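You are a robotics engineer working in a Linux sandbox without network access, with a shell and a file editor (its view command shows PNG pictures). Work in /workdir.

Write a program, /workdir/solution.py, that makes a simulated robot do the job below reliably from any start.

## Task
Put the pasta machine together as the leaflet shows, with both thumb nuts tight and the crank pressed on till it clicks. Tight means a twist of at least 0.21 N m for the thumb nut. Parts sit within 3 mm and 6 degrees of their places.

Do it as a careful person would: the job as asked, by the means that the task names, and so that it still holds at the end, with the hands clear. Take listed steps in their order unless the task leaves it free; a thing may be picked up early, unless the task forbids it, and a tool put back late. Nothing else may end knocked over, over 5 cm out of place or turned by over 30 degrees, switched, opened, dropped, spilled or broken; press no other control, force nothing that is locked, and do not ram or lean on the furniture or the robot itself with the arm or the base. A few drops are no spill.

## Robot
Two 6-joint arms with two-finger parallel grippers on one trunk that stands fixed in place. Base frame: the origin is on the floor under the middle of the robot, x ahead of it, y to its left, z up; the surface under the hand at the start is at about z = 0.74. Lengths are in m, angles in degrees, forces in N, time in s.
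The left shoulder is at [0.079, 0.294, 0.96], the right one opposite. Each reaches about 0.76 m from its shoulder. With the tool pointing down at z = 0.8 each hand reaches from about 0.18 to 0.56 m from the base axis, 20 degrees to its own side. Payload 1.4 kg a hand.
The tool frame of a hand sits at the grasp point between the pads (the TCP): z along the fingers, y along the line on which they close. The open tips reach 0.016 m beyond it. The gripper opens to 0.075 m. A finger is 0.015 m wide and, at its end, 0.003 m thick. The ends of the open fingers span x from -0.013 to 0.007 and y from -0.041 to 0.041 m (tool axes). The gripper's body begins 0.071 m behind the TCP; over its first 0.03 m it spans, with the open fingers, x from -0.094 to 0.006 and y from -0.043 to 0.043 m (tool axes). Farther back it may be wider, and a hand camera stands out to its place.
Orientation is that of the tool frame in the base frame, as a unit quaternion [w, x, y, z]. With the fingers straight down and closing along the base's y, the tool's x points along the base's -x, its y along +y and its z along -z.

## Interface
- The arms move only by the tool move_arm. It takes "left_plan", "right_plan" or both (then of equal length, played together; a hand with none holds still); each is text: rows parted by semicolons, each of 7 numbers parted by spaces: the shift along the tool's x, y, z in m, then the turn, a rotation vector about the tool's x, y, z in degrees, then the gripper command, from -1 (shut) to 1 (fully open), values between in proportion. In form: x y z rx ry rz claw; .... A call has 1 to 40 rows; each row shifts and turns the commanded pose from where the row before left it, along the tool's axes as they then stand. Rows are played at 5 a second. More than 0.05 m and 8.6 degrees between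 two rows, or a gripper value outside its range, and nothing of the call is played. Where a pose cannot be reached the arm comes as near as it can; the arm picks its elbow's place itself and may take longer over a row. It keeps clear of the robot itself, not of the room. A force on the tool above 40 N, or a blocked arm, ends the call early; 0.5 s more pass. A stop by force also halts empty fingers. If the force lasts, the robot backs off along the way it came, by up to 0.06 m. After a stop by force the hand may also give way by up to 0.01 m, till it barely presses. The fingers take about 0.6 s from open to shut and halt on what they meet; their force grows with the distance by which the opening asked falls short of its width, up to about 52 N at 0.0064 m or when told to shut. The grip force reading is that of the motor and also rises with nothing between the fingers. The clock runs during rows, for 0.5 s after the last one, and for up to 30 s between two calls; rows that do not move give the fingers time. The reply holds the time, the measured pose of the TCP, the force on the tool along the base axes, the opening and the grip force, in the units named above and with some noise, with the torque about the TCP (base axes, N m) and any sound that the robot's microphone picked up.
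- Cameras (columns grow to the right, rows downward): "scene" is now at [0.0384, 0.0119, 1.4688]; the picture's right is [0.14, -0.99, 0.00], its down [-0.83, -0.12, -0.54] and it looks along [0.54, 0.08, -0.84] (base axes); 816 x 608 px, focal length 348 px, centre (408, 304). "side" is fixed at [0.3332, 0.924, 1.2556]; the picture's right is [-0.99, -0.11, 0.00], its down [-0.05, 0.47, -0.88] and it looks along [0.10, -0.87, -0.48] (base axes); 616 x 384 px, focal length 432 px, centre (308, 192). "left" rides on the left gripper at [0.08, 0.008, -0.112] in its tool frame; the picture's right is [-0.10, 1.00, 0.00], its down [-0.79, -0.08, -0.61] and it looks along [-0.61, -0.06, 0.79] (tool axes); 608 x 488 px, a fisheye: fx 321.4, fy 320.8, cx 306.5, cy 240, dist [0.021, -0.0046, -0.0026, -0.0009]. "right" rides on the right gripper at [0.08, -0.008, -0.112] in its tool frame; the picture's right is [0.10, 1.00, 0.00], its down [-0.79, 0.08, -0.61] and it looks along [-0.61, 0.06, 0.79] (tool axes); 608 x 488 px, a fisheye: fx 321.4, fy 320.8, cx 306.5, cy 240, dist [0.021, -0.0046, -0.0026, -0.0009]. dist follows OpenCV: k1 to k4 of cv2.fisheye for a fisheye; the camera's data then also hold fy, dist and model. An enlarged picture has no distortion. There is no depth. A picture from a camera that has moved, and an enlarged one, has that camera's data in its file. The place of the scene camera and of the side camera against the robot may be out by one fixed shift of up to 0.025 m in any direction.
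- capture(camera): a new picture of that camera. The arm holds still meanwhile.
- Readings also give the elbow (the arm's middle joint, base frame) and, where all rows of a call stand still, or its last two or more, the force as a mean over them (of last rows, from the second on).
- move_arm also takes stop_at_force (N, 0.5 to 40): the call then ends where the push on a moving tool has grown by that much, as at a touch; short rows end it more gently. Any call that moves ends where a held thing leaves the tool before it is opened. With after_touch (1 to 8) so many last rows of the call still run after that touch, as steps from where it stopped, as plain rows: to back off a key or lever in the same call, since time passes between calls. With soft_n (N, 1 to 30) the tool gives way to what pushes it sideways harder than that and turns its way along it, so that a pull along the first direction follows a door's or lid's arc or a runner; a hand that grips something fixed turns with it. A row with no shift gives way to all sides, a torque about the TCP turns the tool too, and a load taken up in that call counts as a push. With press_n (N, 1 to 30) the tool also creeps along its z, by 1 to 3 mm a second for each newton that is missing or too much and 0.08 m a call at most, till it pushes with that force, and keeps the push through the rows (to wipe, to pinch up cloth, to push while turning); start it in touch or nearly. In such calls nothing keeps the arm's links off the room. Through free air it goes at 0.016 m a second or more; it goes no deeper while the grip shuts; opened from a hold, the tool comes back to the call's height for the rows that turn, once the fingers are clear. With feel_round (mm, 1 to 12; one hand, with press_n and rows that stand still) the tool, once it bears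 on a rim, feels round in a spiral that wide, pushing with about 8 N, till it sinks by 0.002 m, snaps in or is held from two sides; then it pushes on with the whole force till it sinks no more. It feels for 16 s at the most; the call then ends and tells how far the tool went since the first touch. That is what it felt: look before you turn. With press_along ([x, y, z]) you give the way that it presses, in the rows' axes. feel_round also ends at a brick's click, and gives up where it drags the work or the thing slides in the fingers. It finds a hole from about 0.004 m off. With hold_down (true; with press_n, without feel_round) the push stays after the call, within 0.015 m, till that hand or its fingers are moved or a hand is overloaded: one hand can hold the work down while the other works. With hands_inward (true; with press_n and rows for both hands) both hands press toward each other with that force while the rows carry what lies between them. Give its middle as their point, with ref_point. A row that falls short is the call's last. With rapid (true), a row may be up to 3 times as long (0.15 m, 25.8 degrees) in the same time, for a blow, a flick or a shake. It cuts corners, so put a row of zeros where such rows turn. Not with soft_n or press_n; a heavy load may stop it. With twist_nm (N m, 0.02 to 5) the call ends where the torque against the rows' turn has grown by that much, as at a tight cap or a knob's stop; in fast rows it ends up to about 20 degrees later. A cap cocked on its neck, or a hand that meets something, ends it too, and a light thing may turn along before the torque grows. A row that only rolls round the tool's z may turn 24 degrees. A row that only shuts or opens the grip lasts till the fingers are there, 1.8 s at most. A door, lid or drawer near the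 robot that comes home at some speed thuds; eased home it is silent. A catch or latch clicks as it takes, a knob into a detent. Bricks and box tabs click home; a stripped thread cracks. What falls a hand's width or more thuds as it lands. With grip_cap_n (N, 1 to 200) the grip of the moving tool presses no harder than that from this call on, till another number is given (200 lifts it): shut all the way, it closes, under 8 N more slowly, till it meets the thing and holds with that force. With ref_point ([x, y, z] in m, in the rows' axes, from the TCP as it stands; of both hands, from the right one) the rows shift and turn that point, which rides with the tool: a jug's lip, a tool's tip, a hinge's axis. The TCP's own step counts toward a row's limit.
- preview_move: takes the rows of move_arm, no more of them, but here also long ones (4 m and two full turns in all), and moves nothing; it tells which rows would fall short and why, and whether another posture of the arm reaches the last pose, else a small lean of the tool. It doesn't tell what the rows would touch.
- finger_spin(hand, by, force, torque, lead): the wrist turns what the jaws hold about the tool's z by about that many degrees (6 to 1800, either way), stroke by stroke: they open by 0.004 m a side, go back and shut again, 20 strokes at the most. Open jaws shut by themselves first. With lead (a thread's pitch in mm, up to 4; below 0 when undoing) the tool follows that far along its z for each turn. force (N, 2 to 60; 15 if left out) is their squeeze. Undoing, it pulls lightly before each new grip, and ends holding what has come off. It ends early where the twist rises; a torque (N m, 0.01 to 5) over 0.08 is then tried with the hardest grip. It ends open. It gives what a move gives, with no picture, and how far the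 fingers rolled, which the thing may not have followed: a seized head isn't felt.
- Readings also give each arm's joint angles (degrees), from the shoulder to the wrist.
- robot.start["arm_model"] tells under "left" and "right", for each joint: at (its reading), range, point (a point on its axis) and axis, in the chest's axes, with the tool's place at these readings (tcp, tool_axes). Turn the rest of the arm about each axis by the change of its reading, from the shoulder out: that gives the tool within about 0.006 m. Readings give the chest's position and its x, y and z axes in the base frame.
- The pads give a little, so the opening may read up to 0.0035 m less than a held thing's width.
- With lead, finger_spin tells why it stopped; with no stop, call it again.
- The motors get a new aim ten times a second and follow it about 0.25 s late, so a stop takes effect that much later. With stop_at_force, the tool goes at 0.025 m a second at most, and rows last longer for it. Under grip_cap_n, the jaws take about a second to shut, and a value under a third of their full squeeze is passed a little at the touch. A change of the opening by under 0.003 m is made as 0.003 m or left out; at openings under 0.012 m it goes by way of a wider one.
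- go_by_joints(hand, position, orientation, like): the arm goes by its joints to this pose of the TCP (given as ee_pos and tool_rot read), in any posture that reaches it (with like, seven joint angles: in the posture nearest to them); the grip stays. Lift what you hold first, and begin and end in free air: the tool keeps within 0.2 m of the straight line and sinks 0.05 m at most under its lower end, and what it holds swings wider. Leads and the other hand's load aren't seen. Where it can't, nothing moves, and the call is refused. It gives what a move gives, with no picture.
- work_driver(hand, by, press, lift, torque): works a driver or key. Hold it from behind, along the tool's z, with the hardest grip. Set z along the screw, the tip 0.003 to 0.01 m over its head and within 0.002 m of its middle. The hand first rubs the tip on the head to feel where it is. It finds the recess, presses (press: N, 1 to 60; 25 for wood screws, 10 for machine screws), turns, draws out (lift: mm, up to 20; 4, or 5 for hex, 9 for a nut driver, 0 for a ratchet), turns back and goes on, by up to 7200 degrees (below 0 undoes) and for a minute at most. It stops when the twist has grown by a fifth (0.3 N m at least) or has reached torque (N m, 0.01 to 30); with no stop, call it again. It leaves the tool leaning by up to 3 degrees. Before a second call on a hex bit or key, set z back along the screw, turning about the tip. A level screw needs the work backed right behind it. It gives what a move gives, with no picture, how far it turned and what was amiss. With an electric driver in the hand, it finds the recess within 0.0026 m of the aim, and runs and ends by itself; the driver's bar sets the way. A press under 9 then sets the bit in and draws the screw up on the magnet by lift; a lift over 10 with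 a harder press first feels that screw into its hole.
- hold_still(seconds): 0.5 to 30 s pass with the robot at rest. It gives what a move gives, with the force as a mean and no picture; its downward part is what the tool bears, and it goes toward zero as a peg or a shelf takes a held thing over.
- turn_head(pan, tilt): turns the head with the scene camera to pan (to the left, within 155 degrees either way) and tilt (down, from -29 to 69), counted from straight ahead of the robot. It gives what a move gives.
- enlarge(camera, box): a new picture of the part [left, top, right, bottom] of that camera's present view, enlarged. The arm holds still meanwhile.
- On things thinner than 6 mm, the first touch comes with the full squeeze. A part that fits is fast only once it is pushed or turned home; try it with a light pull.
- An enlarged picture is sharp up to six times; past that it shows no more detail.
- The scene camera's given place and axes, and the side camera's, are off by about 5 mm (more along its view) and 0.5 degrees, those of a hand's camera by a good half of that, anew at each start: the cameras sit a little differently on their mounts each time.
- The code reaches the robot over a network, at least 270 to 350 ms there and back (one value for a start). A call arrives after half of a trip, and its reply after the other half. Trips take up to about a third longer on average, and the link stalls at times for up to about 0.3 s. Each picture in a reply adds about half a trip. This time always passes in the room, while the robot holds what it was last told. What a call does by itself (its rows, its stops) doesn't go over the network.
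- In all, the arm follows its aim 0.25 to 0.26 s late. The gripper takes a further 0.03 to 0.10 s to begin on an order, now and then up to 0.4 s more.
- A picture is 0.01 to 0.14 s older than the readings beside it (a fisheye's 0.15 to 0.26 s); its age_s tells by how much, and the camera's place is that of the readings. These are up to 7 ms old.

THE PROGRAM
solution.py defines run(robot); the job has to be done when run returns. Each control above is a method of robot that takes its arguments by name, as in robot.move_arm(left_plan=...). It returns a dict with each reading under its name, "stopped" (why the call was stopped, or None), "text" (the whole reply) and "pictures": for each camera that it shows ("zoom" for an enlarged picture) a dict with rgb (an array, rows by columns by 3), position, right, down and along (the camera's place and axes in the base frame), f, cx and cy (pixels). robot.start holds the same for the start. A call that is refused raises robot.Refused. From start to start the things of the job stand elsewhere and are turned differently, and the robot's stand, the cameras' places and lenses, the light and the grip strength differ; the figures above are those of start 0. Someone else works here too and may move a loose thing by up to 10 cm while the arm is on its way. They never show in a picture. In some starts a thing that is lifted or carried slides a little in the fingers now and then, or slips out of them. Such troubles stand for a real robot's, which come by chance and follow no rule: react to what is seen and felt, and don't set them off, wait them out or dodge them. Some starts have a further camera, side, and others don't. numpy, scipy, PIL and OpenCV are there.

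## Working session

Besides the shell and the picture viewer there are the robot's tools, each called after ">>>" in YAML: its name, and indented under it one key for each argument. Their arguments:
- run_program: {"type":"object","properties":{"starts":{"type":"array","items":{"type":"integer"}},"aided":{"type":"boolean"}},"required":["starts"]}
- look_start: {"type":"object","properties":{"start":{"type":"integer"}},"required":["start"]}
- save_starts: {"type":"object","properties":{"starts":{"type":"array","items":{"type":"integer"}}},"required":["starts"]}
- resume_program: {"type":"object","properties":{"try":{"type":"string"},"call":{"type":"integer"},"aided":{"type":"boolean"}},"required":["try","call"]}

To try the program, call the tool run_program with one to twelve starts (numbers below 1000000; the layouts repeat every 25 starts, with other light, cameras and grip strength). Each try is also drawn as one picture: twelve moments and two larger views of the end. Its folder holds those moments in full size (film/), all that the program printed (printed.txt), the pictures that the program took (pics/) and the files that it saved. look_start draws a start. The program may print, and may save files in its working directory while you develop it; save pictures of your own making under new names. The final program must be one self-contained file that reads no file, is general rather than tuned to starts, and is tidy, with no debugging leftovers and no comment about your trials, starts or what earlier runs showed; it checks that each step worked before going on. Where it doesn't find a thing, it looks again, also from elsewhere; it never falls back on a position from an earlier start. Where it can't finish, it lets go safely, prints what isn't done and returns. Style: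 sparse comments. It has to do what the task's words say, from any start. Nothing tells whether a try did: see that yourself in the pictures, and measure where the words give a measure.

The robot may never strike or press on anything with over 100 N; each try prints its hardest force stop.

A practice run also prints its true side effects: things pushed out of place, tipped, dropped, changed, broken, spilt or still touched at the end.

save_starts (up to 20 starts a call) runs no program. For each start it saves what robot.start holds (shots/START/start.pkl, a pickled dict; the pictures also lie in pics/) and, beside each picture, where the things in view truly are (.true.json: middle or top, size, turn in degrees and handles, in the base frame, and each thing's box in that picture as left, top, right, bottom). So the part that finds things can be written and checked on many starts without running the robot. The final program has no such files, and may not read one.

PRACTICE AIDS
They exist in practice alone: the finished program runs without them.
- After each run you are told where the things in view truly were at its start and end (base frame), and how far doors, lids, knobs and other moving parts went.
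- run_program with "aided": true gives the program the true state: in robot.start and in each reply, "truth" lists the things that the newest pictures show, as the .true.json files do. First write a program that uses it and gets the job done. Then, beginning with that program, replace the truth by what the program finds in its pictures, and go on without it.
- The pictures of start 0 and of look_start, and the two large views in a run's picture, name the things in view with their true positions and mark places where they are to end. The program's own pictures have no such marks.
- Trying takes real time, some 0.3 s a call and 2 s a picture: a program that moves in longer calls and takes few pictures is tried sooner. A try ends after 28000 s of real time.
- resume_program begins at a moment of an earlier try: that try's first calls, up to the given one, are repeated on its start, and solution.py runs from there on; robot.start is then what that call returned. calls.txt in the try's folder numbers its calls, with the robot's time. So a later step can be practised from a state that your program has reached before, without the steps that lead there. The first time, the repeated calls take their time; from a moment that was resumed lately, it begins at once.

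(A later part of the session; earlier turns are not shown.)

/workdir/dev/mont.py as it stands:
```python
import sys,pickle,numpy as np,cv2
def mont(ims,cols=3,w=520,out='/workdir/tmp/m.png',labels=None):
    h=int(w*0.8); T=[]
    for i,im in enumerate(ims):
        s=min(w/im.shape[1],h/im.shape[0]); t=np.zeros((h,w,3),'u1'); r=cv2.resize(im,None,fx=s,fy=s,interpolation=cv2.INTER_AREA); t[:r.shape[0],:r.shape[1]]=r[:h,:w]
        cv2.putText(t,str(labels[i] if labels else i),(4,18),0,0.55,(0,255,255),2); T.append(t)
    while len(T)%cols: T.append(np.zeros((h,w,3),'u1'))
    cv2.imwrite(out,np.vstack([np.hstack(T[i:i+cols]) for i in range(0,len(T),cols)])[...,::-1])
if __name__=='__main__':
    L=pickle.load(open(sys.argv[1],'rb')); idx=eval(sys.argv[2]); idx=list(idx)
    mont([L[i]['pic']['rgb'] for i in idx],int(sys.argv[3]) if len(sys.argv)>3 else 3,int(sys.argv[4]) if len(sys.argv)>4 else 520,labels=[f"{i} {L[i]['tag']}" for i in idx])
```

>>> run_program:
  starts: [0,1,2,3,4,5,6,7,8,9,10,11]

```text
start 0: the program ran to its end; ended at 12 s after 10 calls; force stops 0; side effects: none; picture: runs/007_start0/film.png
truly, at the start (base frame, m): pasta machine frame middle [0.523, 0.063, 0.823], turned -84.0 degrees; drive roller middle [0.452, 0.382, 0.769], turned 1.0 degrees; smooth roller middle [0.514, 0.39, 0.769], turned 1.0 degrees; grooved roller middle [0.576, 0.391, 0.769], turned 1.0 degrees; grooved roller middle [0.638, 0.392, 0.769], turned 1.0 degrees; gear middle [0.372, 0.493, 0.764], turned 1.0 degrees; gear middle [0.373, 0.441, 0.764], turned 1.0 degrees; gear middle [0.374, 0.389, 0.764], turned 1.0 degrees; gear middle [0.375, 0.337, 0.764], turned 1.0 degrees; bearing block middle [0.562, -0.267, 0.763], turned -104.0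 degrees; bearing block middle [0.412, -0.158, 0.763], turned 140.0 degrees; bearing block middle [0.34, -0.199, 0.763], turned 123.0 degrees; bearing block middle [0.35, -0.097, 0.754], turned 16.0 degrees; keeper bar middle [0.611, -0.121, 0.756], turned -117.0 degrees; keeper bar middle [0.674, -0.321, 0.756], turned 156.0 degrees; feed table middle [0.482, -0.18, 0.763], turned -90.0 degrees
truly, at the end (base frame, m): pasta machine frame middle [0.523, 0.063, 0.823], turned -84.0 degrees; drive roller middle [0.452, 0.382, 0.769], turned 1.0 degrees; smooth roller middle [0.514, 0.39, 0.769], turned 1.0 degrees; grooved roller middle [0.576, 0.391, 0.769], turned 1.0 degrees; grooved roller middle [0.638, 0.392, 0.769], turned 1.0 degrees; gear middle [0.372, 0.493, 0.764], turned 1.0 degrees; gear middle [0.373, 0.441, 0.764], turned 1.0 degrees; gear middle [0.374, 0.389, 0.764], turned 1.0 degrees; gear middle [0.375, 0.337, 0.764], turned 1.0 degrees; bearing block middle [0.562, -0.267, 0.763], turned -104.0 degrees; bearing block middle [0.412, -0.158, 0.763], turned 140.0 degrees; bearing block middle [0.34, -0.199, 0.763], turned 123.0 degrees; bearing block middle [0.35, -0.097, 0.754], turned 16.0 degrees; keeper bar middle [0.611, -0.121, 0.756], turned -117.0 degrees; keeper bar middle [0.674, -0.321, 0.756], turned 156.0 degrees; feed table middle [0.482, -0.18, 0.763], turned -90.0 degrees

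start 1: the program ran to its end; ended at 12 s after 10 calls; force stops 0; side effects: none; picture: runs/007_start1/film.png
truly, at the start (base frame, m): pasta machine frame middle [0.466, 0.189, 0.823], turned -36.0 degrees; drive roller middle [0.354, 0.496, 0.769], turned 0.0 degrees; smooth roller middle [0.416, 0.503, 0.769], turned 0.0 degrees; grooved roller middle [0.478, 0.503, 0.769], turned 0.0 degrees; grooved roller middle [0.54, 0.503, 0.769], turned 0.0 degrees; gear middle [0.276, 0.608, 0.764], turned 0.0 degrees; gear middle [0.276, 0.556, 0.764], turned 0.0 degrees; gear middle [0.276, 0.504, 0.764], turned 0.0 degrees; gear middle [0.276, 0.452, 0.764], turned 0.0 degrees; bearing block middle [0.28, -0.145, 0.763], turned 6.0 degrees; bearing block middle [0.329, -0.138, 0.763], turned -58.0 degrees; bearing block middle [0.25, -0.264, 0.763], turned 51.0 degrees; bearing block middle [0.467, -0.066, 0.763], turned 129.0 degrees; keeper bar middle [0.568, -0.027, 0.756], turned 124.0 degrees; keeper bar middle [0.503, -0.113, 0.756], turned -90.0 degrees; feed table middle [0.382, -0.08, 0.763], turned -90.0 degrees
truly, at the end (base frame, m): pasta machine frame middle [0.466, 0.189, 0.823], turned -36.0 degrees; drive roller middle [0.354, 0.496, 0.769], turned 0.0 degrees; smooth roller middle [0.416, 0.503, 0.769], turned 0.0 degrees; grooved roller middle [0.478, 0.503, 0.769], turned 0.0 degrees; grooved roller middle [0.54, 0.503, 0.769], turned 0.0 degrees; gear middle [0.276, 0.608, 0.764], turned 0.0 degrees; gear middle [0.276, 0.556, 0.764], turned 0.0 degrees; gear middle [0.276, 0.504, 0.764], turned 0.0 degrees; gear middle [0.276, 0.452, 0.764], turned 0.0 degrees; bearing block middle [0.28, -0.145, 0.763],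 turned 6.0 degrees; bearing block middle [0.329, -0.138, 0.763], turned -58.0 degrees; bearing block middle [0.25, -0.264, 0.763], turned 51.0 degrees; bearing block middle [0.467, -0.066, 0.763], turned 129.0 degrees; keeper bar middle [0.568, -0.027, 0.756], turned 124.0 degrees; keeper bar middle [0.503, -0.113, 0.756], turned -90.0 degrees; feed table middle [0.382, -0.08, 0.763], turned -90.0 degrees

start 2: the program ran to its end; ended at 13 s after 10 calls; force stops 0; side effects: none; picture: runs/007_start2/film.png
truly, at the start (base frame, m): pasta machine frame middle [0.457, 0.236, 0.823], turned 33.0 degrees; drive roller middle [0.436, 0.531, 0.769], turned 2.0 degrees; smooth roller middle [0.498, 0.54, 0.769], turned 2.0 degrees; grooved roller middle [0.56, 0.542, 0.769], turned 2.0 degrees; grooved roller middle [0.622, 0.544, 0.769], turned 2.0 degrees; gear middle [0.354, 0.64, 0.764], turned 2.0 degrees; gear middle [0.356, 0.588, 0.764], turned 2.0 degrees; gear middle [0.358, 0.536, 0.764], turned 2.0 degrees; gear middle [0.36, 0.484, 0.764], turned 2.0 degrees; bearing block middle [0.295, 0.052, 0.754], turned 42.0 degrees; bearing block middle [0.37, -0.063, 0.763], turned -47.0 degrees; bearing block middle [0.311, -0.002, 0.763], turned -162.0 degrees; bearing block middle [0.309, -0.133, 0.763], turned 160.0 degrees; keeper bar middle [0.559, -0.009, 0.756], turned -92.0 degrees; keeper bar middle [0.61, -0.095, 0.756], turned -60.0 degrees; feed table middle [0.438, -0.059, 0.763], turned -92.0 degrees
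truly, at the end (base frame, m): pasta machine frame middle [0.457, 0.236, 0.823], turned 33.0 degrees; drive roller middle [0.436, 0.531, 0.769], turned 2.0 degrees; smooth roller middle [0.498, 0.54, 0.769], turned 2.0 degrees; grooved roller middle [0.56, 0.542, 0.769], turned 2.0 degrees; grooved roller middle [0.622, 0.544, 0.769], turned 2.0 degrees; gear middle [0.354, 0.64, 0.764], turned 2.0 degrees; gear middle [0.356, 0.588, 0.764], turned 2.0 degrees; gear middle [0.358, 0.536, 0.764], turned 2.0 degrees; gear middle [0.36, 0.484, 0.764], turned 2.0 degrees; bearing block middle [0.295, 0.052, 0.754], turned 42.0 degrees; bearing block middle [0.37, -0.063, 0.763], turned -47.0 degrees; bearing block middle [0.311, -0.002, 0.763], turned -162.0 degrees; bearing block middle [0.309, -0.133, 0.763], turned 160.0 degrees; keeper bar middle [0.559, -0.009, 0.756], turned -92.0 degrees; keeper bar middle [0.61, -0.095, 0.756], turned -60.0 degrees; feed table middle [0.438, -0.059, 0.763], turned -92.0 degrees

start 3: the program ran to its end; ended at 13 s after 10 calls; force stops 0; side effects: none; picture: runs/007_start3/film.png
truly, at the start (base frame, m): pasta machine frame middle [0.422, 0.182, 0.823], turned 171.0 degrees; drive roller middle [0.361, 0.494, 0.769], turned 6.0 degrees; smooth roller middle [0.422, 0.506, 0.769], turned 6.0 degrees; grooved roller middle [0.484, 0.513, 0.769], turned 6.0 degrees; grooved roller middle [0.546, 0.519, 0.769], turned 6.0 degrees; gear middle [0.273, 0.597, 0.764], turned 6.0 degrees; gear middle [0.278, 0.545, 0.764], turned 6.0 degrees; gear middle [0.283, 0.493, 0.764], turned 6.0 degrees; gear middle [0.288, 0.442, 0.764], turned 6.0 degrees; bearing block middle [0.285, -0.011, 0.763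], turned -48.0 degrees; bearing block middle [0.421, -0.127, 0.763], turned -135.0 degrees; bearing block middle [0.283, -0.148, 0.763], turned 13.0 degrees; bearing block middle [0.207, -0.117, 0.751], turned 80.0 degrees; keeper bar middle [0.525, -0.038, 0.756], turned 117.0 degrees; keeper bar middle [0.505, -0.104, 0.756], turned -90.0 degrees; feed table middle [0.363, -0.025, 0.759], turned -117.0 degrees
truly, at the end (base frame, m): pasta machine frame middle [0.422, 0.182, 0.823], turned 171.0 degrees; drive roller middle [0.361, 0.494, 0.769], turned 6.0 degrees; smooth roller middle [0.422, 0.506, 0.769], turned 6.0 degrees; grooved roller middle [0.484, 0.513, 0.769], turned 6.0 degrees; grooved roller middle [0.546, 0.519, 0.769], turned 6.0 degrees; gear middle [0.273, 0.597, 0.764], turned 6.0 degrees; gear middle [0.278, 0.545, 0.764], turned 6.0 degrees; gear middle [0.283, 0.493, 0.764], turned 6.0 degrees; gear middle [0.288, 0.442, 0.764], turned 6.0 degrees; bearing block middle [0.285, -0.011, 0.763], turned -48.0 degrees; bearing block middle [0.421, -0.127, 0.763], turned -135.0 degrees; bearing block middle [0.283, -0.148, 0.763], turned 13.0 degrees; bearing block middle [0.207, -0.117, 0.751], turned 80.0 degrees; keeper bar middle [0.525, -0.038, 0.756], turned 117.0 degrees; keeper bar middle [0.505, -0.104, 0.756], turned -90.0 degrees; feed table middle [0.363, -0.025, 0.759], turned -117.0 degrees

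start 4: the program ran to its end; ended at 14 s after 10 calls; force stops 0; side effects: none; picture: runs/007_start4/film.png
truly, at the start (base frame, m): pasta machine frame middle [0.378, 0.432, 0.823], turned -112.0 degrees; drive roller middle [0.055, 0.59, 0.769], turned 45.0 degrees; smooth roller middle [0.094, 0.639, 0.769], turned 45.0 degrees; grooved roller middle [0.138, 0.683, 0.769], turned 45.0 degrees; grooved roller middle [0.182, 0.727, 0.769], turned 45.0 degrees; gear middle [-0.079, 0.614, 0.764], turned 45.0 degrees; gear middle [-0.042, 0.577, 0.764], turned 45.0 degrees; gear middle [-0.005, 0.541, 0.764], turned 45.0 degrees; gear middle [0.031, 0.504, 0.764], turned 45.0 degrees; bearing block middle [0.449, 0.156, 0.763], turned 173.0 degrees; bearing block middle [0.408, 0.104, 0.763], turned -118.0 degrees; bearing block middle [0.632, 0.263, 0.763], turned -99.0 degrees; bearing block middle [0.402, 0.197, 0.763], turned -13.0 degrees; keeper bar middle [0.529, 0.324, 0.756], turned -45.0 degrees; keeper bar middle [0.577, 0.276, 0.756], turned -45.0 degrees; feed table middle [0.468, 0.214, 0.763], turned -45.0 degrees
truly, at the end (base frame, m): pasta machine frame middle [0.378, 0.432, 0.823], turned -112.0 degrees; drive roller middle [0.055, 0.59, 0.769], turned 45.0 degrees; smooth roller middle [0.094, 0.639, 0.769], turned 45.0 degrees; grooved roller middle [0.138, 0.683, 0.769], turned 45.0 degrees; grooved roller middle [0.182, 0.727, 0.769], turned 45.0 degrees; gear middle [-0.079, 0.614, 0.764], turned 45.0 degrees; gear middle [-0.042, 0.577, 0.764], turned 45.0 degrees; gear middle [-0.005, 0.541, 0.764], turned 45.0 degrees; gear middle [0.031, 0.504, 0.764], turned 45.0 degrees; bearing block middle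 [0.449, 0.156, 0.763], turned 173.0 degrees; bearing block middle [0.408, 0.104, 0.763], turned -118.0 degrees; bearing block middle [0.632, 0.263, 0.763], turned -99.0 degrees; bearing block middle [0.402, 0.197, 0.763], turned -13.0 degrees; keeper bar middle [0.529, 0.324, 0.756], turned -45.0 degrees; keeper bar middle [0.577, 0.276, 0.756], turned -45.0 degrees; feed table middle [0.468, 0.214, 0.763], turned -45.0 degrees

start 5: the program ran to its end; ended at 11 s after 10 calls; force stops 0; side effects: none; picture: runs/007_start5/film.png
truly, at the start (base frame, m): pasta machine frame middle [0.516, 0.064, 0.823], turned -150.0 degrees; drive roller middle [0.463, 0.396, 0.769], turned 8.0 degrees; smooth roller middle [0.524, 0.411, 0.769], turned 8.0 degrees; grooved roller middle [0.585, 0.42, 0.769], turned 8.0 degrees; grooved roller middle [0.647, 0.429, 0.769], turned 8.0 degrees; gear middle [0.37, 0.495, 0.764], turned 8.0 degrees; gear middle [0.378, 0.443, 0.764], turned 8.0 degrees; gear middle [0.385, 0.392, 0.764], turned 8.0 degrees; gear middle [0.393, 0.34, 0.764], turned 8.0 degrees; bearing block middle [0.371, -0.164, 0.763], turned 80.0 degrees; bearing block middle [0.404, -0.085, 0.75], turned 102.0 degrees; bearing block middle [0.623, -0.113, 0.75], turned 85.0 degrees; bearing block middle [0.445, -0.243, 0.763], turned -48.0 degrees; keeper bar middle [0.635, -0.176, 0.756], turned -95.0 degrees; keeper bar middle [0.629, -0.244, 0.756], turned -95.0 degrees; feed table middle [0.511, -0.2, 0.763], turned -95.0 degrees
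truly, at the end (base frame, m): pasta machine frame middle [0.516, 0.064, 0.823], turned -150.0 degrees; drive roller middle [0.463, 0.396, 0.769], turned 8.0 degrees; smooth roller middle [0.524, 0.411, 0.769], turned 8.0 degrees; grooved roller middle [0.585, 0.42, 0.769], turned 8.0 degrees; grooved roller middle [0.647, 0.429, 0.769], turned 8.0 degrees; gear middle [0.37, 0.495, 0.764], turned 8.0 degrees; gear middle [0.378, 0.443, 0.764], turned 8.0 degrees; gear middle [0.385, 0.392, 0.764], turned 8.0 degrees; gear middle [0.393, 0.34, 0.764], turned 8.0 degrees; bearing block middle [0.371, -0.164, 0.763], turned 80.0 degrees; bearing block middle [0.404, -0.085, 0.75], turned 102.0 degrees; bearing block middle [0.623, -0.113, 0.75], turned 85.0 degrees; bearing block middle [0.445, -0.243, 0.763], turned -48.0 degrees; keeper bar middle [0.635, -0.176, 0.756], turned -95.0 degrees; keeper bar middle [0.629, -0.244, 0.756], turned -95.0 degrees; feed table middle [0.511, -0.2, 0.763], turned -95.0 degrees

start 6: the program ran to its end; ended at 13 s after 10 calls; force stops 0; side effects: none; picture: runs/007_start6/film.png
truly, at the start (base frame, m): pasta machine frame middle [0.432, 0.09, 0.823], turned -86.0 degrees; drive roller middle [0.361, 0.392, 0.769], turned -1.0 degrees; smooth roller middle [0.423, 0.397, 0.769], turned -1.0 degrees; grooved roller middle [0.485, 0.395, 0.769], turned -1.0 degrees; grooved roller middle [0.547, 0.393, 0.769], turned -1.0 degrees; gear middle [0.286, 0.505, 0.764], turned -1.0 degrees; gear middle [0.285, 0.453, 0.764], turned -1.0 degrees; gear middle [0.283, 0.401, 0.764], turned -1.0 degrees; gear middle [0.282, 0.349, 0.764], turned -1.0 degrees; bearing block middle [0.493, -0.098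, 0.754], turned 172.0 degrees; bearing block middle [0.344, -0.235, 0.763], turned 60.0 degrees; bearing block middle [0.444, -0.073, 0.751], turned -3.0 degrees; bearing block middle [0.259, -0.365, 0.763], turned 143.0 degrees; keeper bar middle [0.57, -0.099, 0.754], turned 152.0 degrees; keeper bar middle [0.526, -0.194, 0.756], turned 85.0 degrees; feed table middle [0.362, -0.139, 0.76], turned -137.0 degrees
truly, at the end (base frame, m): pasta machine frame middle [0.432, 0.09, 0.823], turned -86.0 degrees; drive roller middle [0.361, 0.392, 0.769], turned -1.0 degrees; smooth roller middle [0.423, 0.397, 0.769], turned -1.0 degrees; grooved roller middle [0.485, 0.395, 0.769], turned -1.0 degrees; grooved roller middle [0.547, 0.393, 0.769], turned -1.0 degrees; gear middle [0.286, 0.505, 0.764], turned -1.0 degrees; gear middle [0.285, 0.453, 0.764], turned -1.0 degrees; gear middle [0.283, 0.401, 0.764], turned -1.0 degrees; gear middle [0.282, 0.349, 0.764], turned -1.0 degrees; bearing block middle [0.493, -0.098, 0.754], turned 172.0 degrees; bearing block middle [0.344, -0.235, 0.763], turned 60.0 degrees; bearing block middle [0.444, -0.073, 0.751], turned -3.0 degrees; bearing block middle [0.259, -0.365, 0.763], turned 143.0 degrees; keeper bar middle [0.57, -0.099, 0.754], turned 152.0 degrees; keeper bar middle [0.526, -0.194, 0.756], turned 85.0 degrees; feed table middle [0.362, -0.139, 0.76], turned -137.0 degrees

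start 7: the program ran to its end; ended at 13 s after 10 calls; force stops 0; side effects: none; picture: runs/007_start7/film.png
truly, at the start (base frame, m): pasta machine frame middle [0.426, -0.08, 0.823], turned -165.0 degrees; drive roller middle [0.407, 0.239, 0.769], turned 2.0 degrees; smooth roller middle [0.469, 0.247, 0.769], turned 2.0 degrees; grooved roller middle [0.531, 0.249, 0.769], turned 2.0 degrees; grooved roller middle [0.593, 0.252, 0.769], turned 2.0 degrees; gear middle [0.325, 0.348, 0.764], turned 2.0 degrees; gear middle [0.327, 0.296, 0.764], turned 2.0 degrees; gear middle [0.329, 0.244, 0.764], turned 2.0 degrees; gear middle [0.331, 0.192, 0.764], turned 2.0 degrees; bearing block middle [0.631, -0.249, 0.754], turned 85.0 degrees; bearing block middle [0.368, -0.338, 0.763], turned 164.0 degrees; bearing block middle [0.492, -0.242, 0.754], turned 38.0 degrees; bearing block middle [0.532, -0.484, 0.763], turned 167.0 degrees; keeper bar middle [0.551, -0.294, 0.756], turned -5.0 degrees; keeper bar middle [0.569, -0.387, 0.756], turned -90.0 degrees; feed table middle [0.451, -0.373, 0.763], turned -77.0 degrees
truly, at the end (base frame, m): pasta machine frame middle [0.426, -0.08, 0.823], turned -165.0 degrees; drive roller middle [0.407, 0.239, 0.769], turned 2.0 degrees; smooth roller middle [0.469, 0.247, 0.769], turned 2.0 degrees; grooved roller middle [0.531, 0.249, 0.769], turned 2.0 degrees; grooved roller middle [0.593, 0.252, 0.769], turned 2.0 degrees; gear middle [0.325, 0.348, 0.764], turned 2.0 degrees; gear middle [0.327, 0.296, 0.764], turned 2.0 degrees; gear middle [0.329, 0.244, 0.764], turned 2.0 degrees; gear middle [0.331, 0.192, 0.764], turned 2.0 degrees; bearing block middle [0.631, -0.249,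 0.754], turned 85.0 degrees; bearing block middle [0.368, -0.338, 0.763], turned 164.0 degrees; bearing block middle [0.492, -0.242, 0.754], turned 38.0 degrees; bearing block middle [0.532, -0.484, 0.763], turned 167.0 degrees; keeper bar middle [0.551, -0.294, 0.756], turned -5.0 degrees; keeper bar middle [0.569, -0.387, 0.756], turned -90.0 degrees; feed table middle [0.451, -0.373, 0.763], turned -77.0 degrees

start 8: the program ran to its end; ended at 12 s after 10 calls; force stops 0; side effects: none; picture: runs/007_start8/film.png
truly, at the start (base frame, m): pasta machine frame middle [0.511, 0.002, 0.823], turned -5.0 degrees; drive roller middle [0.425, 0.343, 0.769], turned 2.0 degrees; smooth roller middle [0.487, 0.351, 0.769], turned 2.0 degrees; grooved roller middle [0.549, 0.354, 0.769], turned 2.0 degrees; grooved roller middle [0.611, 0.356, 0.769], turned 2.0 degrees; gear middle [0.343, 0.452, 0.764], turned 2.0 degrees; gear middle [0.345, 0.4, 0.764], turned 2.0 degrees; gear middle [0.347, 0.348, 0.764], turned 2.0 degrees; gear middle [0.349, 0.296, 0.764], turned 2.0 degrees; bearing block middle [0.391, -0.267, 0.763], turned -85.0 degrees; bearing block middle [0.326, -0.286, 0.763], turned -55.0 degrees; bearing block middle [0.332, -0.224, 0.763], turned -10.0 degrees; bearing block middle [0.324, -0.416, 0.763], turned -85.0 degrees; keeper bar middle [0.519, -0.189, 0.756], turned 37.0 degrees; keeper bar middle [0.56, -0.273, 0.756], turned -88.0 degrees; feed table middle [0.438, -0.244, 0.763], turned -88.0 degrees
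truly, at the end (base frame, m): pasta machine frame middle [0.511, 0.002, 0.823], turned -5.0 degrees; drive roller middle [0.425, 0.343, 0.769], turned 2.0 degrees; smooth roller middle [0.487, 0.351, 0.769], turned 2.0 degrees; grooved roller middle [0.549, 0.354, 0.769], turned 2.0 degrees; grooved roller middle [0.611, 0.356, 0.769], turned 2.0 degrees; gear middle [0.343, 0.452, 0.764], turned 2.0 degrees; gear middle [0.345, 0.4, 0.764], turned 2.0 degrees; gear middle [0.347, 0.348, 0.764], turned 2.0 degrees; gear middle [0.349, 0.296, 0.764], turned 2.0 degrees; bearing block middle [0.391, -0.267, 0.763], turned -85.0 degrees; bearing block middle [0.326, -0.286, 0.763], turned -55.0 degrees; bearing block middle [0.332, -0.224, 0.763], turned -10.0 degrees; bearing block middle [0.324, -0.416, 0.763], turned -85.0 degrees; keeper bar middle [0.519, -0.189, 0.756], turned 37.0 degrees; keeper bar middle [0.56, -0.273, 0.756], turned -88.0 degrees; feed table middle [0.438, -0.244, 0.763], turned -88.0 degrees

start 9: the program ran to its end; ended at 10 s after 10 calls; force stops 0; side effects: none; picture: runs/007_start9/film.png
truly, at the start (base frame, m): pasta machine frame middle [0.43, 0.231, 0.823], turned -64.0 degrees; drive roller middle [0.407, 0.553, 0.769], turned 8.0 degrees; smooth roller middle [0.467, 0.569, 0.769], turned 8.0 degrees; grooved roller middle [0.529, 0.578, 0.769], turned 8.0 degrees; grooved roller middle [0.59, 0.586, 0.769], turned 8.0 degrees; gear middle [0.314, 0.653, 0.764], turned 8.0 degrees; gear middle [0.321, 0.601, 0.764], turned 8.0 degrees; gear middle [0.329, 0.55, 0.764], turned 8.0 degrees; gear middle [0.336, 0.498, 0.764], turned 8.0 degrees; bearing block middle [0.385, 0.03, 0.763],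 turned 23.0 degrees; bearing block middle [0.33, 0.0, 0.763], turned 5.0 degrees; bearing block middle [0.561, 0.062, 0.75], turned -106.0 degrees; bearing block middle [0.392, -0.073, 0.763], turned 69.0 degrees; keeper bar middle [0.579, -0.012, 0.756], turned -93.0 degrees; keeper bar middle [0.628, -0.061, 0.756], turned 95.0 degrees; feed table middle [0.465, 0.001, 0.76], turned 75.0 degrees
truly, at the end (base frame, m): pasta machine frame middle [0.43, 0.231, 0.823], turned -64.0 degrees; drive roller middle [0.407, 0.553, 0.769], turned 8.0 degrees; smooth roller middle [0.467, 0.569, 0.769], turned 8.0 degrees; grooved roller middle [0.529, 0.578, 0.769], turned 8.0 degrees; grooved roller middle [0.59, 0.586, 0.769], turned 8.0 degrees; gear middle [0.314, 0.653, 0.764], turned 8.0 degrees; gear middle [0.321, 0.601, 0.764], turned 8.0 degrees; gear middle [0.329, 0.55, 0.764], turned 8.0 degrees; gear middle [0.336, 0.498, 0.764], turned 8.0 degrees; bearing block middle [0.385, 0.03, 0.763], turned 23.0 degrees; bearing block middle [0.33, 0.0, 0.763], turned 5.0 degrees; bearing block middle [0.561, 0.062, 0.75], turned -106.0 degrees; bearing block middle [0.392, -0.073, 0.763], turned 69.0 degrees; keeper bar middle [0.579, -0.012, 0.756], turned -93.0 degrees; keeper bar middle [0.628, -0.061, 0.756], turned 95.0 degrees; feed table middle [0.465, 0.001, 0.76], turned 75.0 degrees

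start 10: the program ran to its end; ended at 13 s after 10 calls; force stops 0; side effects: none; picture: runs/007_start10/film.png
truly, at the start (base frame, m): pasta machine frame middle [0.519, -0.039, 0.823], turned 8.0 degrees; drive roller middle [0.403, 0.233, 0.769], turned 0.0 degrees; smooth roller middle [0.465, 0.24, 0.769], turned 0.0 degrees; grooved roller middle [0.527, 0.24, 0.769], turned 0.0 degrees; grooved roller middle [0.589, 0.241, 0.769], turned 0.0 degrees; gear middle [0.324, 0.343, 0.764], turned 0.0 degrees; gear middle [0.325, 0.291, 0.764], turned 0.0 degrees; gear middle [0.325, 0.239, 0.764], turned 0.0 degrees; gear middle [0.326, 0.187, 0.764], turned 0.0 degrees; bearing block middle [0.297, -0.42, 0.763], turned 123.0 degrees; bearing block middle [0.352, -0.352, 0.763], turned 156.0 degrees; bearing block middle [0.374, -0.399, 0.763], turned -24.0 degrees; bearing block middle [0.43, -0.386, 0.763], turned 8.0 degrees; keeper bar middle [0.556, -0.308, 0.756], turned -106.0 degrees; keeper bar middle [0.549, -0.359, 0.756], turned -92.0 degrees; feed table middle [0.427, -0.278, 0.759], turned 89.0 degrees
truly, at the end (base frame, m): pasta machine frame middle [0.519, -0.039, 0.823], turned 8.0 degrees; drive roller middle [0.403, 0.233, 0.769], turned 0.0 degrees; smooth roller middle [0.465, 0.24, 0.769], turned 0.0 degrees; grooved roller middle [0.527, 0.24, 0.769], turned 0.0 degrees; grooved roller middle [0.589, 0.241, 0.769], turned 0.0 degrees; gear middle [0.324, 0.343, 0.764], turned 0.0 degrees; gear middle [0.325, 0.291, 0.764], turned 0.0 degrees; gear middle [0.325, 0.239, 0.764], turned 0.0 degrees; gear middle [0.326, 0.187, 0.764], turned 0.0 degrees; bearing block middle [0.297, -0.42, 0.763],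 turned 123.0 degrees; bearing block middle [0.352, -0.352, 0.763], turned 156.0 degrees; bearing block middle [0.374, -0.399, 0.763], turned -24.0 degrees; bearing block middle [0.43, -0.386, 0.763], turned 8.0 degrees; keeper bar middle [0.556, -0.308, 0.756], turned -106.0 degrees; keeper bar middle [0.549, -0.359, 0.756], turned -92.0 degrees; feed table middle [0.427, -0.278, 0.759], turned 89.0 degrees

start 11: the program ran to its end; ended at 13 s after 10 calls; force stops 0; side effects: none; picture: runs/007_start11/film.png
truly, at the start (base frame, m): pasta machine frame middle [0.547, 0.01, 0.823], turned -120.0 degrees; drive roller middle [0.457, 0.332, 0.769], turned 0.0 degrees; smooth roller middle [0.519, 0.339, 0.769], turned 0.0 degrees; grooved roller middle [0.581, 0.339, 0.769], turned 0.0 degrees; grooved roller middle [0.643, 0.34, 0.769], turned 0.0 degrees; gear middle [0.378, 0.443, 0.764], turned 0.0 degrees; gear middle [0.378, 0.391, 0.764], turned 0.0 degrees; gear middle [0.379, 0.339, 0.764], turned 0.0 degrees; gear middle [0.379, 0.287, 0.764], turned 0.0 degrees; bearing block middle [0.311, -0.237, 0.75], turned 68.0 degrees; bearing block middle [0.486, -0.179, 0.763], turned 82.0 degrees; bearing block middle [0.309, -0.28, 0.75], turned 180.0 degrees; bearing block middle [0.397, -0.406, 0.763], turned 16.0 degrees; keeper bar middle [0.631, -0.186, 0.756], turned -98.0 degrees; keeper bar middle [0.674, -0.261, 0.756], turned -79.0 degrees; feed table middle [0.502, -0.262, 0.762], turned 38.0 degrees
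truly, at the end (base frame, m): pasta machine frame middle [0.547, 0.01, 0.823], turned -120.0 degrees; drive roller middle [0.457, 0.332, 0.769], turned 0.0 degrees; smooth roller middle [0.519, 0.339, 0.769], turned 0.0 degrees; grooved roller middle [0.581, 0.339, 0.769], turned 0.0 degrees; grooved roller middle [0.643, 0.34, 0.769], turned 0.0 degrees; gear middle [0.378, 0.443, 0.764], turned 0.0 degrees; gear middle [0.378, 0.391, 0.764], turned 0.0 degrees; gear middle [0.379, 0.339, 0.764], turned 0.0 degrees; gear middle [0.379, 0.287, 0.764], turned 0.0 degrees; bearing block middle [0.311, -0.237, 0.75], turned 68.0 degrees; bearing block middle [0.486, -0.179, 0.763], turned 82.0 degrees; bearing block middle [0.309, -0.28, 0.75], turned 180.0 degrees; bearing block middle [0.397, -0.406, 0.763], turned 16.0 degrees; keeper bar middle [0.631, -0.186, 0.756], turned -98.0 degrees; keeper bar middle [0.674, -0.261, 0.756], turned -79.0 degrees; feed table middle [0.502, -0.262, 0.762], turned 38.0 degrees
```

```bash
ls /workdir/runs
```

```text
003_start0
004_start0
005_start0
006_start0
007_start0
007_start1
007_start10
007_start11
007_start2
007_start3
007_start4
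007_start5
007_start6
007_start7
007_start8
007_start9
```

```bash
cd /workdir
python3 - <<'EOF'
import sys; sys.path.insert(0,'dev')
from mont import *
ims=[];lab=[]
for s in (3,5,6,7,9,11):
    L=pickle.load(open(f'runs/007_start{s}/log.pkl','rb'))
    for i in (3,4): ims.append(L[i]['pic']['rgb']); lab.append(f'{s}.{i}')
mont(ims,3,560,labels=lab)
EOF
```

```text
(no output)
```

View /workdir/tmp/m.png

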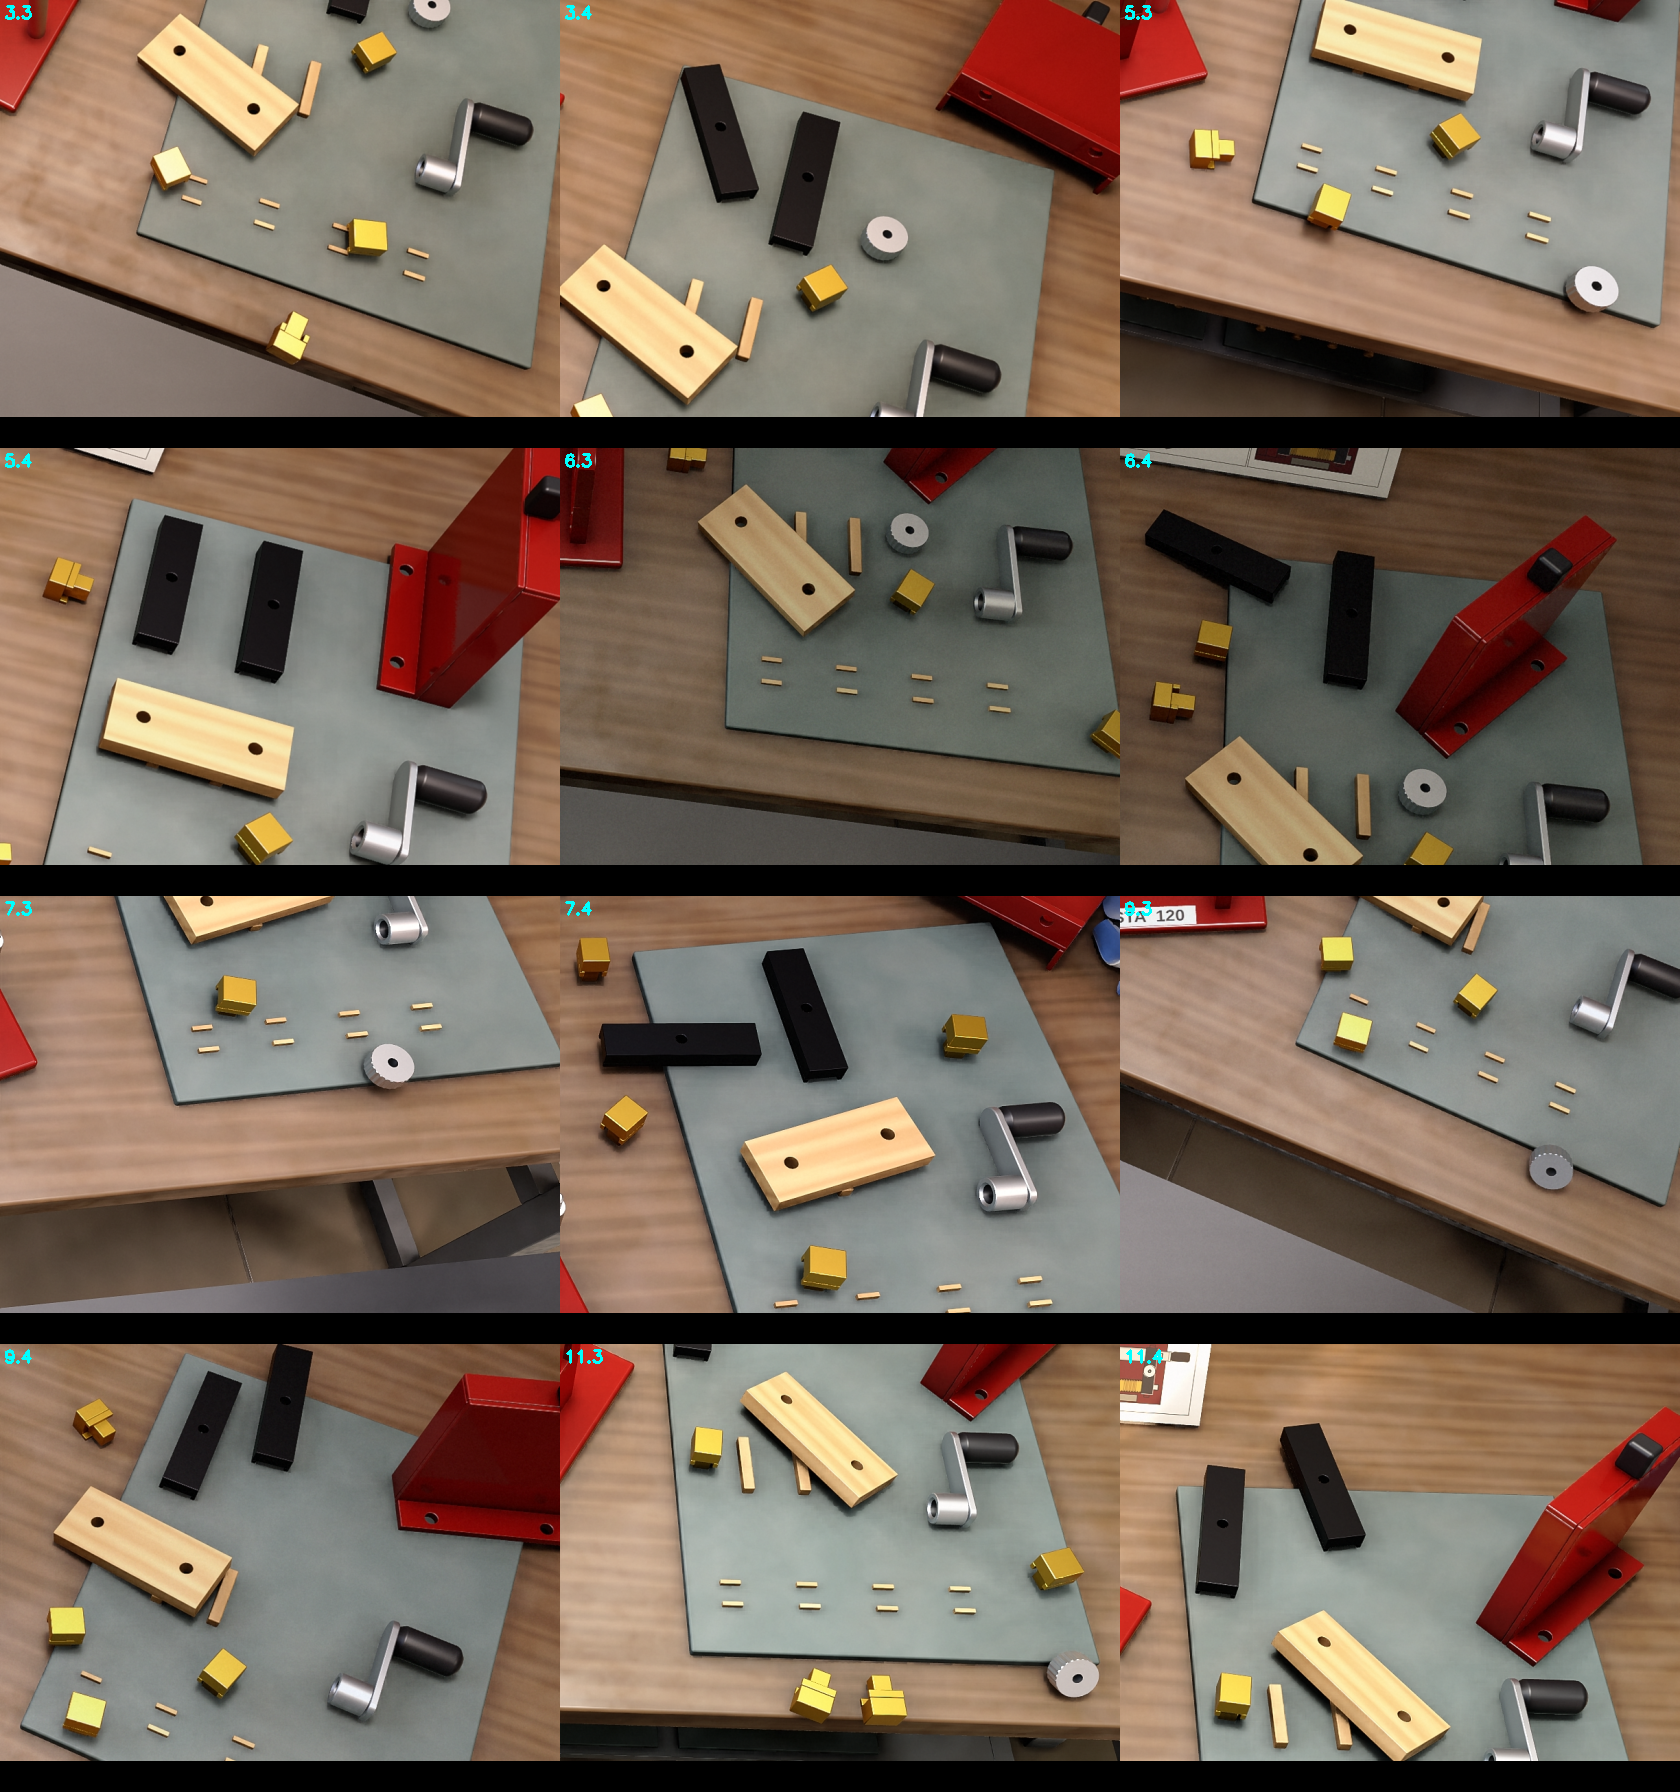

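```bash
cd /workdir; mkdir -p src; cat > src/00_math.py <<'EOF'
"""Assembles the pasta machine: rollers, gears, blocks, keepers, nuts, feed table, guard, crank."""
import itertools
from collections import namedtuple

import cv2
import numpy as np
from scipy.spatial.transform import Rotation

MM = 0.001
X, Y, Z = np.eye(3)
TABLE_Z = 0.74
MAT_Z = 0.749


# ---------------------------------------------------------------- rigid motions

def unit(v):
    v = np.asarray(v, float)
    return v / (np.linalg.norm(v, axis=-1, keepdims=True) + 1e-12)


def norm(v):
    return float(np.linalg.norm(v))


def expm(w):
    return cv2.Rodrigues(np.asarray(w, float))[0]


def logm(R):
    return Rotation.from_matrix(R[:3, :3]).as_rotvec()


def pose(R=np.eye(3), p=(0, 0, 0)):
    M = np.eye(4)
    M[:3, :3], M[:3, 3] = R[:3, :3], p
    return M


def shift(*p):
    return pose(p=p if len(p) == 3 else p[0])


def turn(axis, degrees, about=np.zeros(3)):
    R = expm(unit(axis) * np.radians(degrees))
    return pose(R, about - R @ about)


def inv(M):
    return pose(M[:3, :3].T, -M[:3, :3].T @ M[:3, 3])


def apply(M, points):
    return np.asarray(points) @ M[:3, :3].T + M[:3, 3]


def twist(v):
    return pose(expm(v[3:6]), v[:3])


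def untwist(M):
    return np.r_[M[:3, 3], logm(M)]


def angle(a, b):
    return float(np.degrees(np.arccos(np.clip(unit(a) @ unit(b), -1, 1))))


def gap(A, B):
    """Distance and angle between two poses."""
    return norm(A[:3, 3] - B[:3, 3]), np.degrees(norm(logm(A[:3, :3].T @ B[:3, :3])))


def swing(a, b):
    """The least rotation that takes direction a to direction b."""
    axis = np.cross(a, b)
    if norm(axis) < 1e-9:
        axis = np.cross(a, [0.3, 0.5, 0.8])
    return turn(axis, angle(a, b))


def blend(A, B, t):
    return pose(A[:3, :3] @ expm(t * logm(A[:3, :3].T @ B[:3, :3])), A[:3, 3] + t * (B[:3, 3] - A[:3, 3]))


def heading(v):
    return float(np.degrees(np.arctan2(v[1], v[0])))


def wrap(degrees):
    return (degrees + 180) % 360 - 180


def ramp(v, low, high):
    return np.clip((v - low) / (high - low), 0, 1)
EOF
cat > src/10_shape.py <<'EOF'
# ---------------------------------------------------------------- solids

RED, BRASS, BLACK, STEEL, WOOD, CREAM, WHITE, HOLE, HAND, OTHER = range(10)


class Box:
    def __init__(self, xs, ys, zs, material, fillet=0.8):
        self.lo, self.hi = np.sort(np.array([xs, ys, zs], float) * MM, axis=1).T
        self.material, self.fillet = material, fillet * MM

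    def cast(self, eye, rays):
        a, b = (self.lo - eye) / rays, (self.hi - eye) / rays
        near = np.minimum(a, b)
        t = near.max(1)
        return np.where((t < np.maximum(a, b).min(1)) & (t > 0), t, np.inf), np.eye(3)[near.argmax(1)]

    def distance(self, points):
        d = np.maximum(self.lo - points, points - self.hi)
        return np.linalg.norm(np.maximum(d, 0), axis=1) + np.minimum(d.max(1), 0)

    def edges(self, eye, spacing):
        lo, hi, r = self.lo, self.hi, self.fillet
        for k, (si, sj) in itertools.product(range(3), itertools.product((-1, 1), repeat=2)):
            i, j = (k + 1) % 3, (k + 2) % 3
            p = np.zeros(3)
            p[i], p[j] = (hi if si > 0 else lo)[i], (hi if sj > 0 else lo)[j]
            u, v = si * (eye[i] - p[i]), sj * (eye[j] - p[j])
            length = hi[k] - lo[k] - 2 * r
            if (u < 0 and v < 0) or length < spacing / 2:
                continue
            out = (0.707, 0.707) if u > 0 and v > 0 else np.abs([v, u]) / np.hypot(u, v)
            p[i] += si * r * (out[0] - 1)
            p[j] += sj * r * (out[1] - 1)
            n = int(np.ceil(length / spacing))
            points = np.tile(p, (n, 1))
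            points[:, k] = lo[k] + r + length * (np.arange(n) + 0.5) / n
            yield points, np.tile(np.eye(3)[k], (n, 1))

    def skin(self, spacing):
        axes = [np.linspace(a, b, int((b - a) / spacing) + 2) for a, b in zip(self.lo, self.hi)]
        points = np.stack(np.meshgrid(*axes), -1).reshape(-1, 3)
        return points[self.distance(points) > -1e-7]


class Rod:
    """A cylinder or cone along axis k; centre gives the two other coordinates in cyclic order."""

    def __init__(self, k, centre, span, radius, material, rims=(True, True)):
        self.k, self.i, self.j = k, (k + 1) % 3, (k + 2) % 3
        self.centre, self.span = np.array(centre, float) * MM, np.array(span, float) * MM
        self.radii = np.broadcast_to(radius, 2) * MM
        self.slope = (self.radii[1] - self.radii[0]) / (self.span[1] - self.span[0])
        self.material, self.rims = material, rims
        self.order = [self.i, self.j, k]
        self.back = np.argsort(self.order)
        r = self.radii.max()
        self.lo = np.r_[self.centre - r, self.span[0]][self.back]
        self.hi = np.r_[self.centre + r, self.span[1]][self.back]

    def local(self, points):
        return points[..., self.order] - np.r_[self.centre, 0]

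    def at(self, phi, s):
        r = self.radii[0] + self.slope * (s - self.span[0])
        phi, s, r = np.broadcast_arrays(phi, s, r)
        points = np.stack([self.centre[0] + r * np.cos(phi), self.centre[1] + r * np.sin(phi), s], -1)
        return points[..., self.back]

    def cast(self, eye, rays):
        o, d, m = self.local(eye), rays[:, self.order], self.slope
        r = self.radii[0] + m * (o[2] - self.span[0])
        a = d[:, 0] ** 2 + d[:, 1] ** 2 - (m * d[:, 2]) ** 2
        b = d[:, 0] * o[0] + d[:, 1] * o[1] - r * m * d[:, 2]
        root = b * b - a * (o[0] ** 2 + o[1] ** 2 - r * r)
        t = (-b - np.sqrt(np.maximum(root, 0))) / a
        p = o + t[:, None] * d
        t = np.where((root > 0) & (t > 0) & (p[:, 2] > self.span[0]) & (p[:, 2] < self.span[1]), t, np.inf)
        normal = unit(np.c_[unit(p[:, :2]), np.full(len(t), -m)])
        if not self.span[0] < o[2] < self.span[1]:
            end = int(o[2] > self.span[0])
            cap = (self.span[end] - o[2]) / d[:, 2]
            p = o + cap[:, None] * d
            on = (cap > 0) & (np.hypot(p[:, 0], p[:, 1]) < self.radii[end])
            t[on], normal[on] = cap[on], Z
        return t, normal[:, self.back]

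    def distance(self, points):
        p = self.local(points)
        u = np.hypot(p[:, 0], p[:, 1]) - np.interp(p[:, 2], self.span, self.radii)
        v = np.maximum(self.span[0] - p[:, 2], p[:, 2] - self.span[1])
        return np.hypot(np.maximum(u, 0), np.maximum(v, 0)) + np.minimum(np.maximum(u, v), 0)

    def edges(self, eye, spacing):
        for s, r, drawn in zip(self.span, self.radii, self.rims):
            if drawn:
                phi = np.linspace(0, 2 * np.pi, max(10, int(7 * r / spacing)), endpoint=False)
                yield self.at(phi, s), np.c_[-np.sin(phi), np.cos(phi), 0 * phi][:, self.back]
        o = self.local(eye)
        ratio = (self.radii[0] + self.slope * (o[2] - self.span[0])) / max(np.hypot(o[0], o[1]), 1e-9)
        n = int(round((self.span[1] - self.span[0]) / spacing))
        if abs(ratio) < 1 and n and self.material != HOLE:
            for side in (-1, 1):
                phi = np.arctan2(o[1], o[0]) + side * np.arccos(ratio)
                a, b = self.at(phi, self.span)
                yield a + np.outer((np.arange(n) + 0.5) / n, b - a), np.tile(unit(b - a), (n, 1))

    def skin(self, spacing):
        phi = np.linspace(0, 2 * np.pi, max(8, 4 * int(1.6 * self.radii.max() / spacing + 1)), endpoint=False)
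        s = np.linspace(*self.span, int((self.span[1] - self.span[0]) / spacing) + 2)
        return self.at(phi[:, None], s[None]).reshape(-1, 3)


class Shape:
    def __init__(self, solids):
        self.solids = solids
        self.lo, self.hi = np.min([s.lo for s in solids], 0), np.max([s.hi for s in solids], 0)
        self.bound = Box(*np.c_[self.lo, self.hi] / MM + [-0.5, 0.5], OTHER)
        self.corners = np.array(list(itertools.product(*zip(self.lo, self.hi))))
        self.middle, self.size = (self.lo + self.hi) / 2, norm(self.hi - self.lo)
        self.skins = {}

    def cast(self, eye, rays):
        """Depth, normal and material where each ray first meets the shape."""
        depth, normal, material = np.full(len(rays), np.inf), np.zeros_like(rays), np.full(len(rays), OTHER)
        rays = np.where(np.abs(rays) < 1e-9, 1e-9, rays)
        inside = self.bound.distance(eye[None])[0] < 0
        index = np.flatnonzero(np.isfinite(self.bound.cast(eye, rays)[0]) | inside)
        rays = rays[index]
        for solid in self.solids if len(index) else ():
            t, n = solid.cast(eye, rays)
            nearer = t < depth[index]
            hit = index[nearer]
            depth[hit], normal[hit], material[hit] = t[nearer], n[nearer], solid.material
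        return depth, normal, material

    def distance(self, points):
        return np.min([s.distance(points) for s in self.solids if s.material != HOLE], 0)

    def edges(self, eye, spacing):
        points, tangents = zip(*(e for s in self.solids for e in s.edges(eye, spacing)))
        return np.vstack(points), np.vstack(tangents)

    def skin(self, spacing=4 * MM):
        if spacing not in self.skins:
            points = np.vstack([s.skin(spacing) for s in self.solids if s.material != HOLE])
            self.skins[spacing] = points[self.distance(points) > -0.3 * MM]
        return self.skins[spacing]
EOF
python3 - <<'EOF'
import sys; sys.path.insert(0,'dev')
from mont import *
ims=[];lab=[]
for s,i in ((0,7),(8,1),(3,1),(3,7)):
    L=pickle.load(open(f'runs/007_start{s}/log.pkl','rb'))
    ims.append(L[i]['pic']['rgb']); lab.append(f'{s}.{i}')
print([i.shape for i in ims])
mont(ims,2,816,labels=lab)
EOF
```

```text
[(384, 616, 3), (608, 816, 3), (608, 816, 3), (384, 616, 3)]
```

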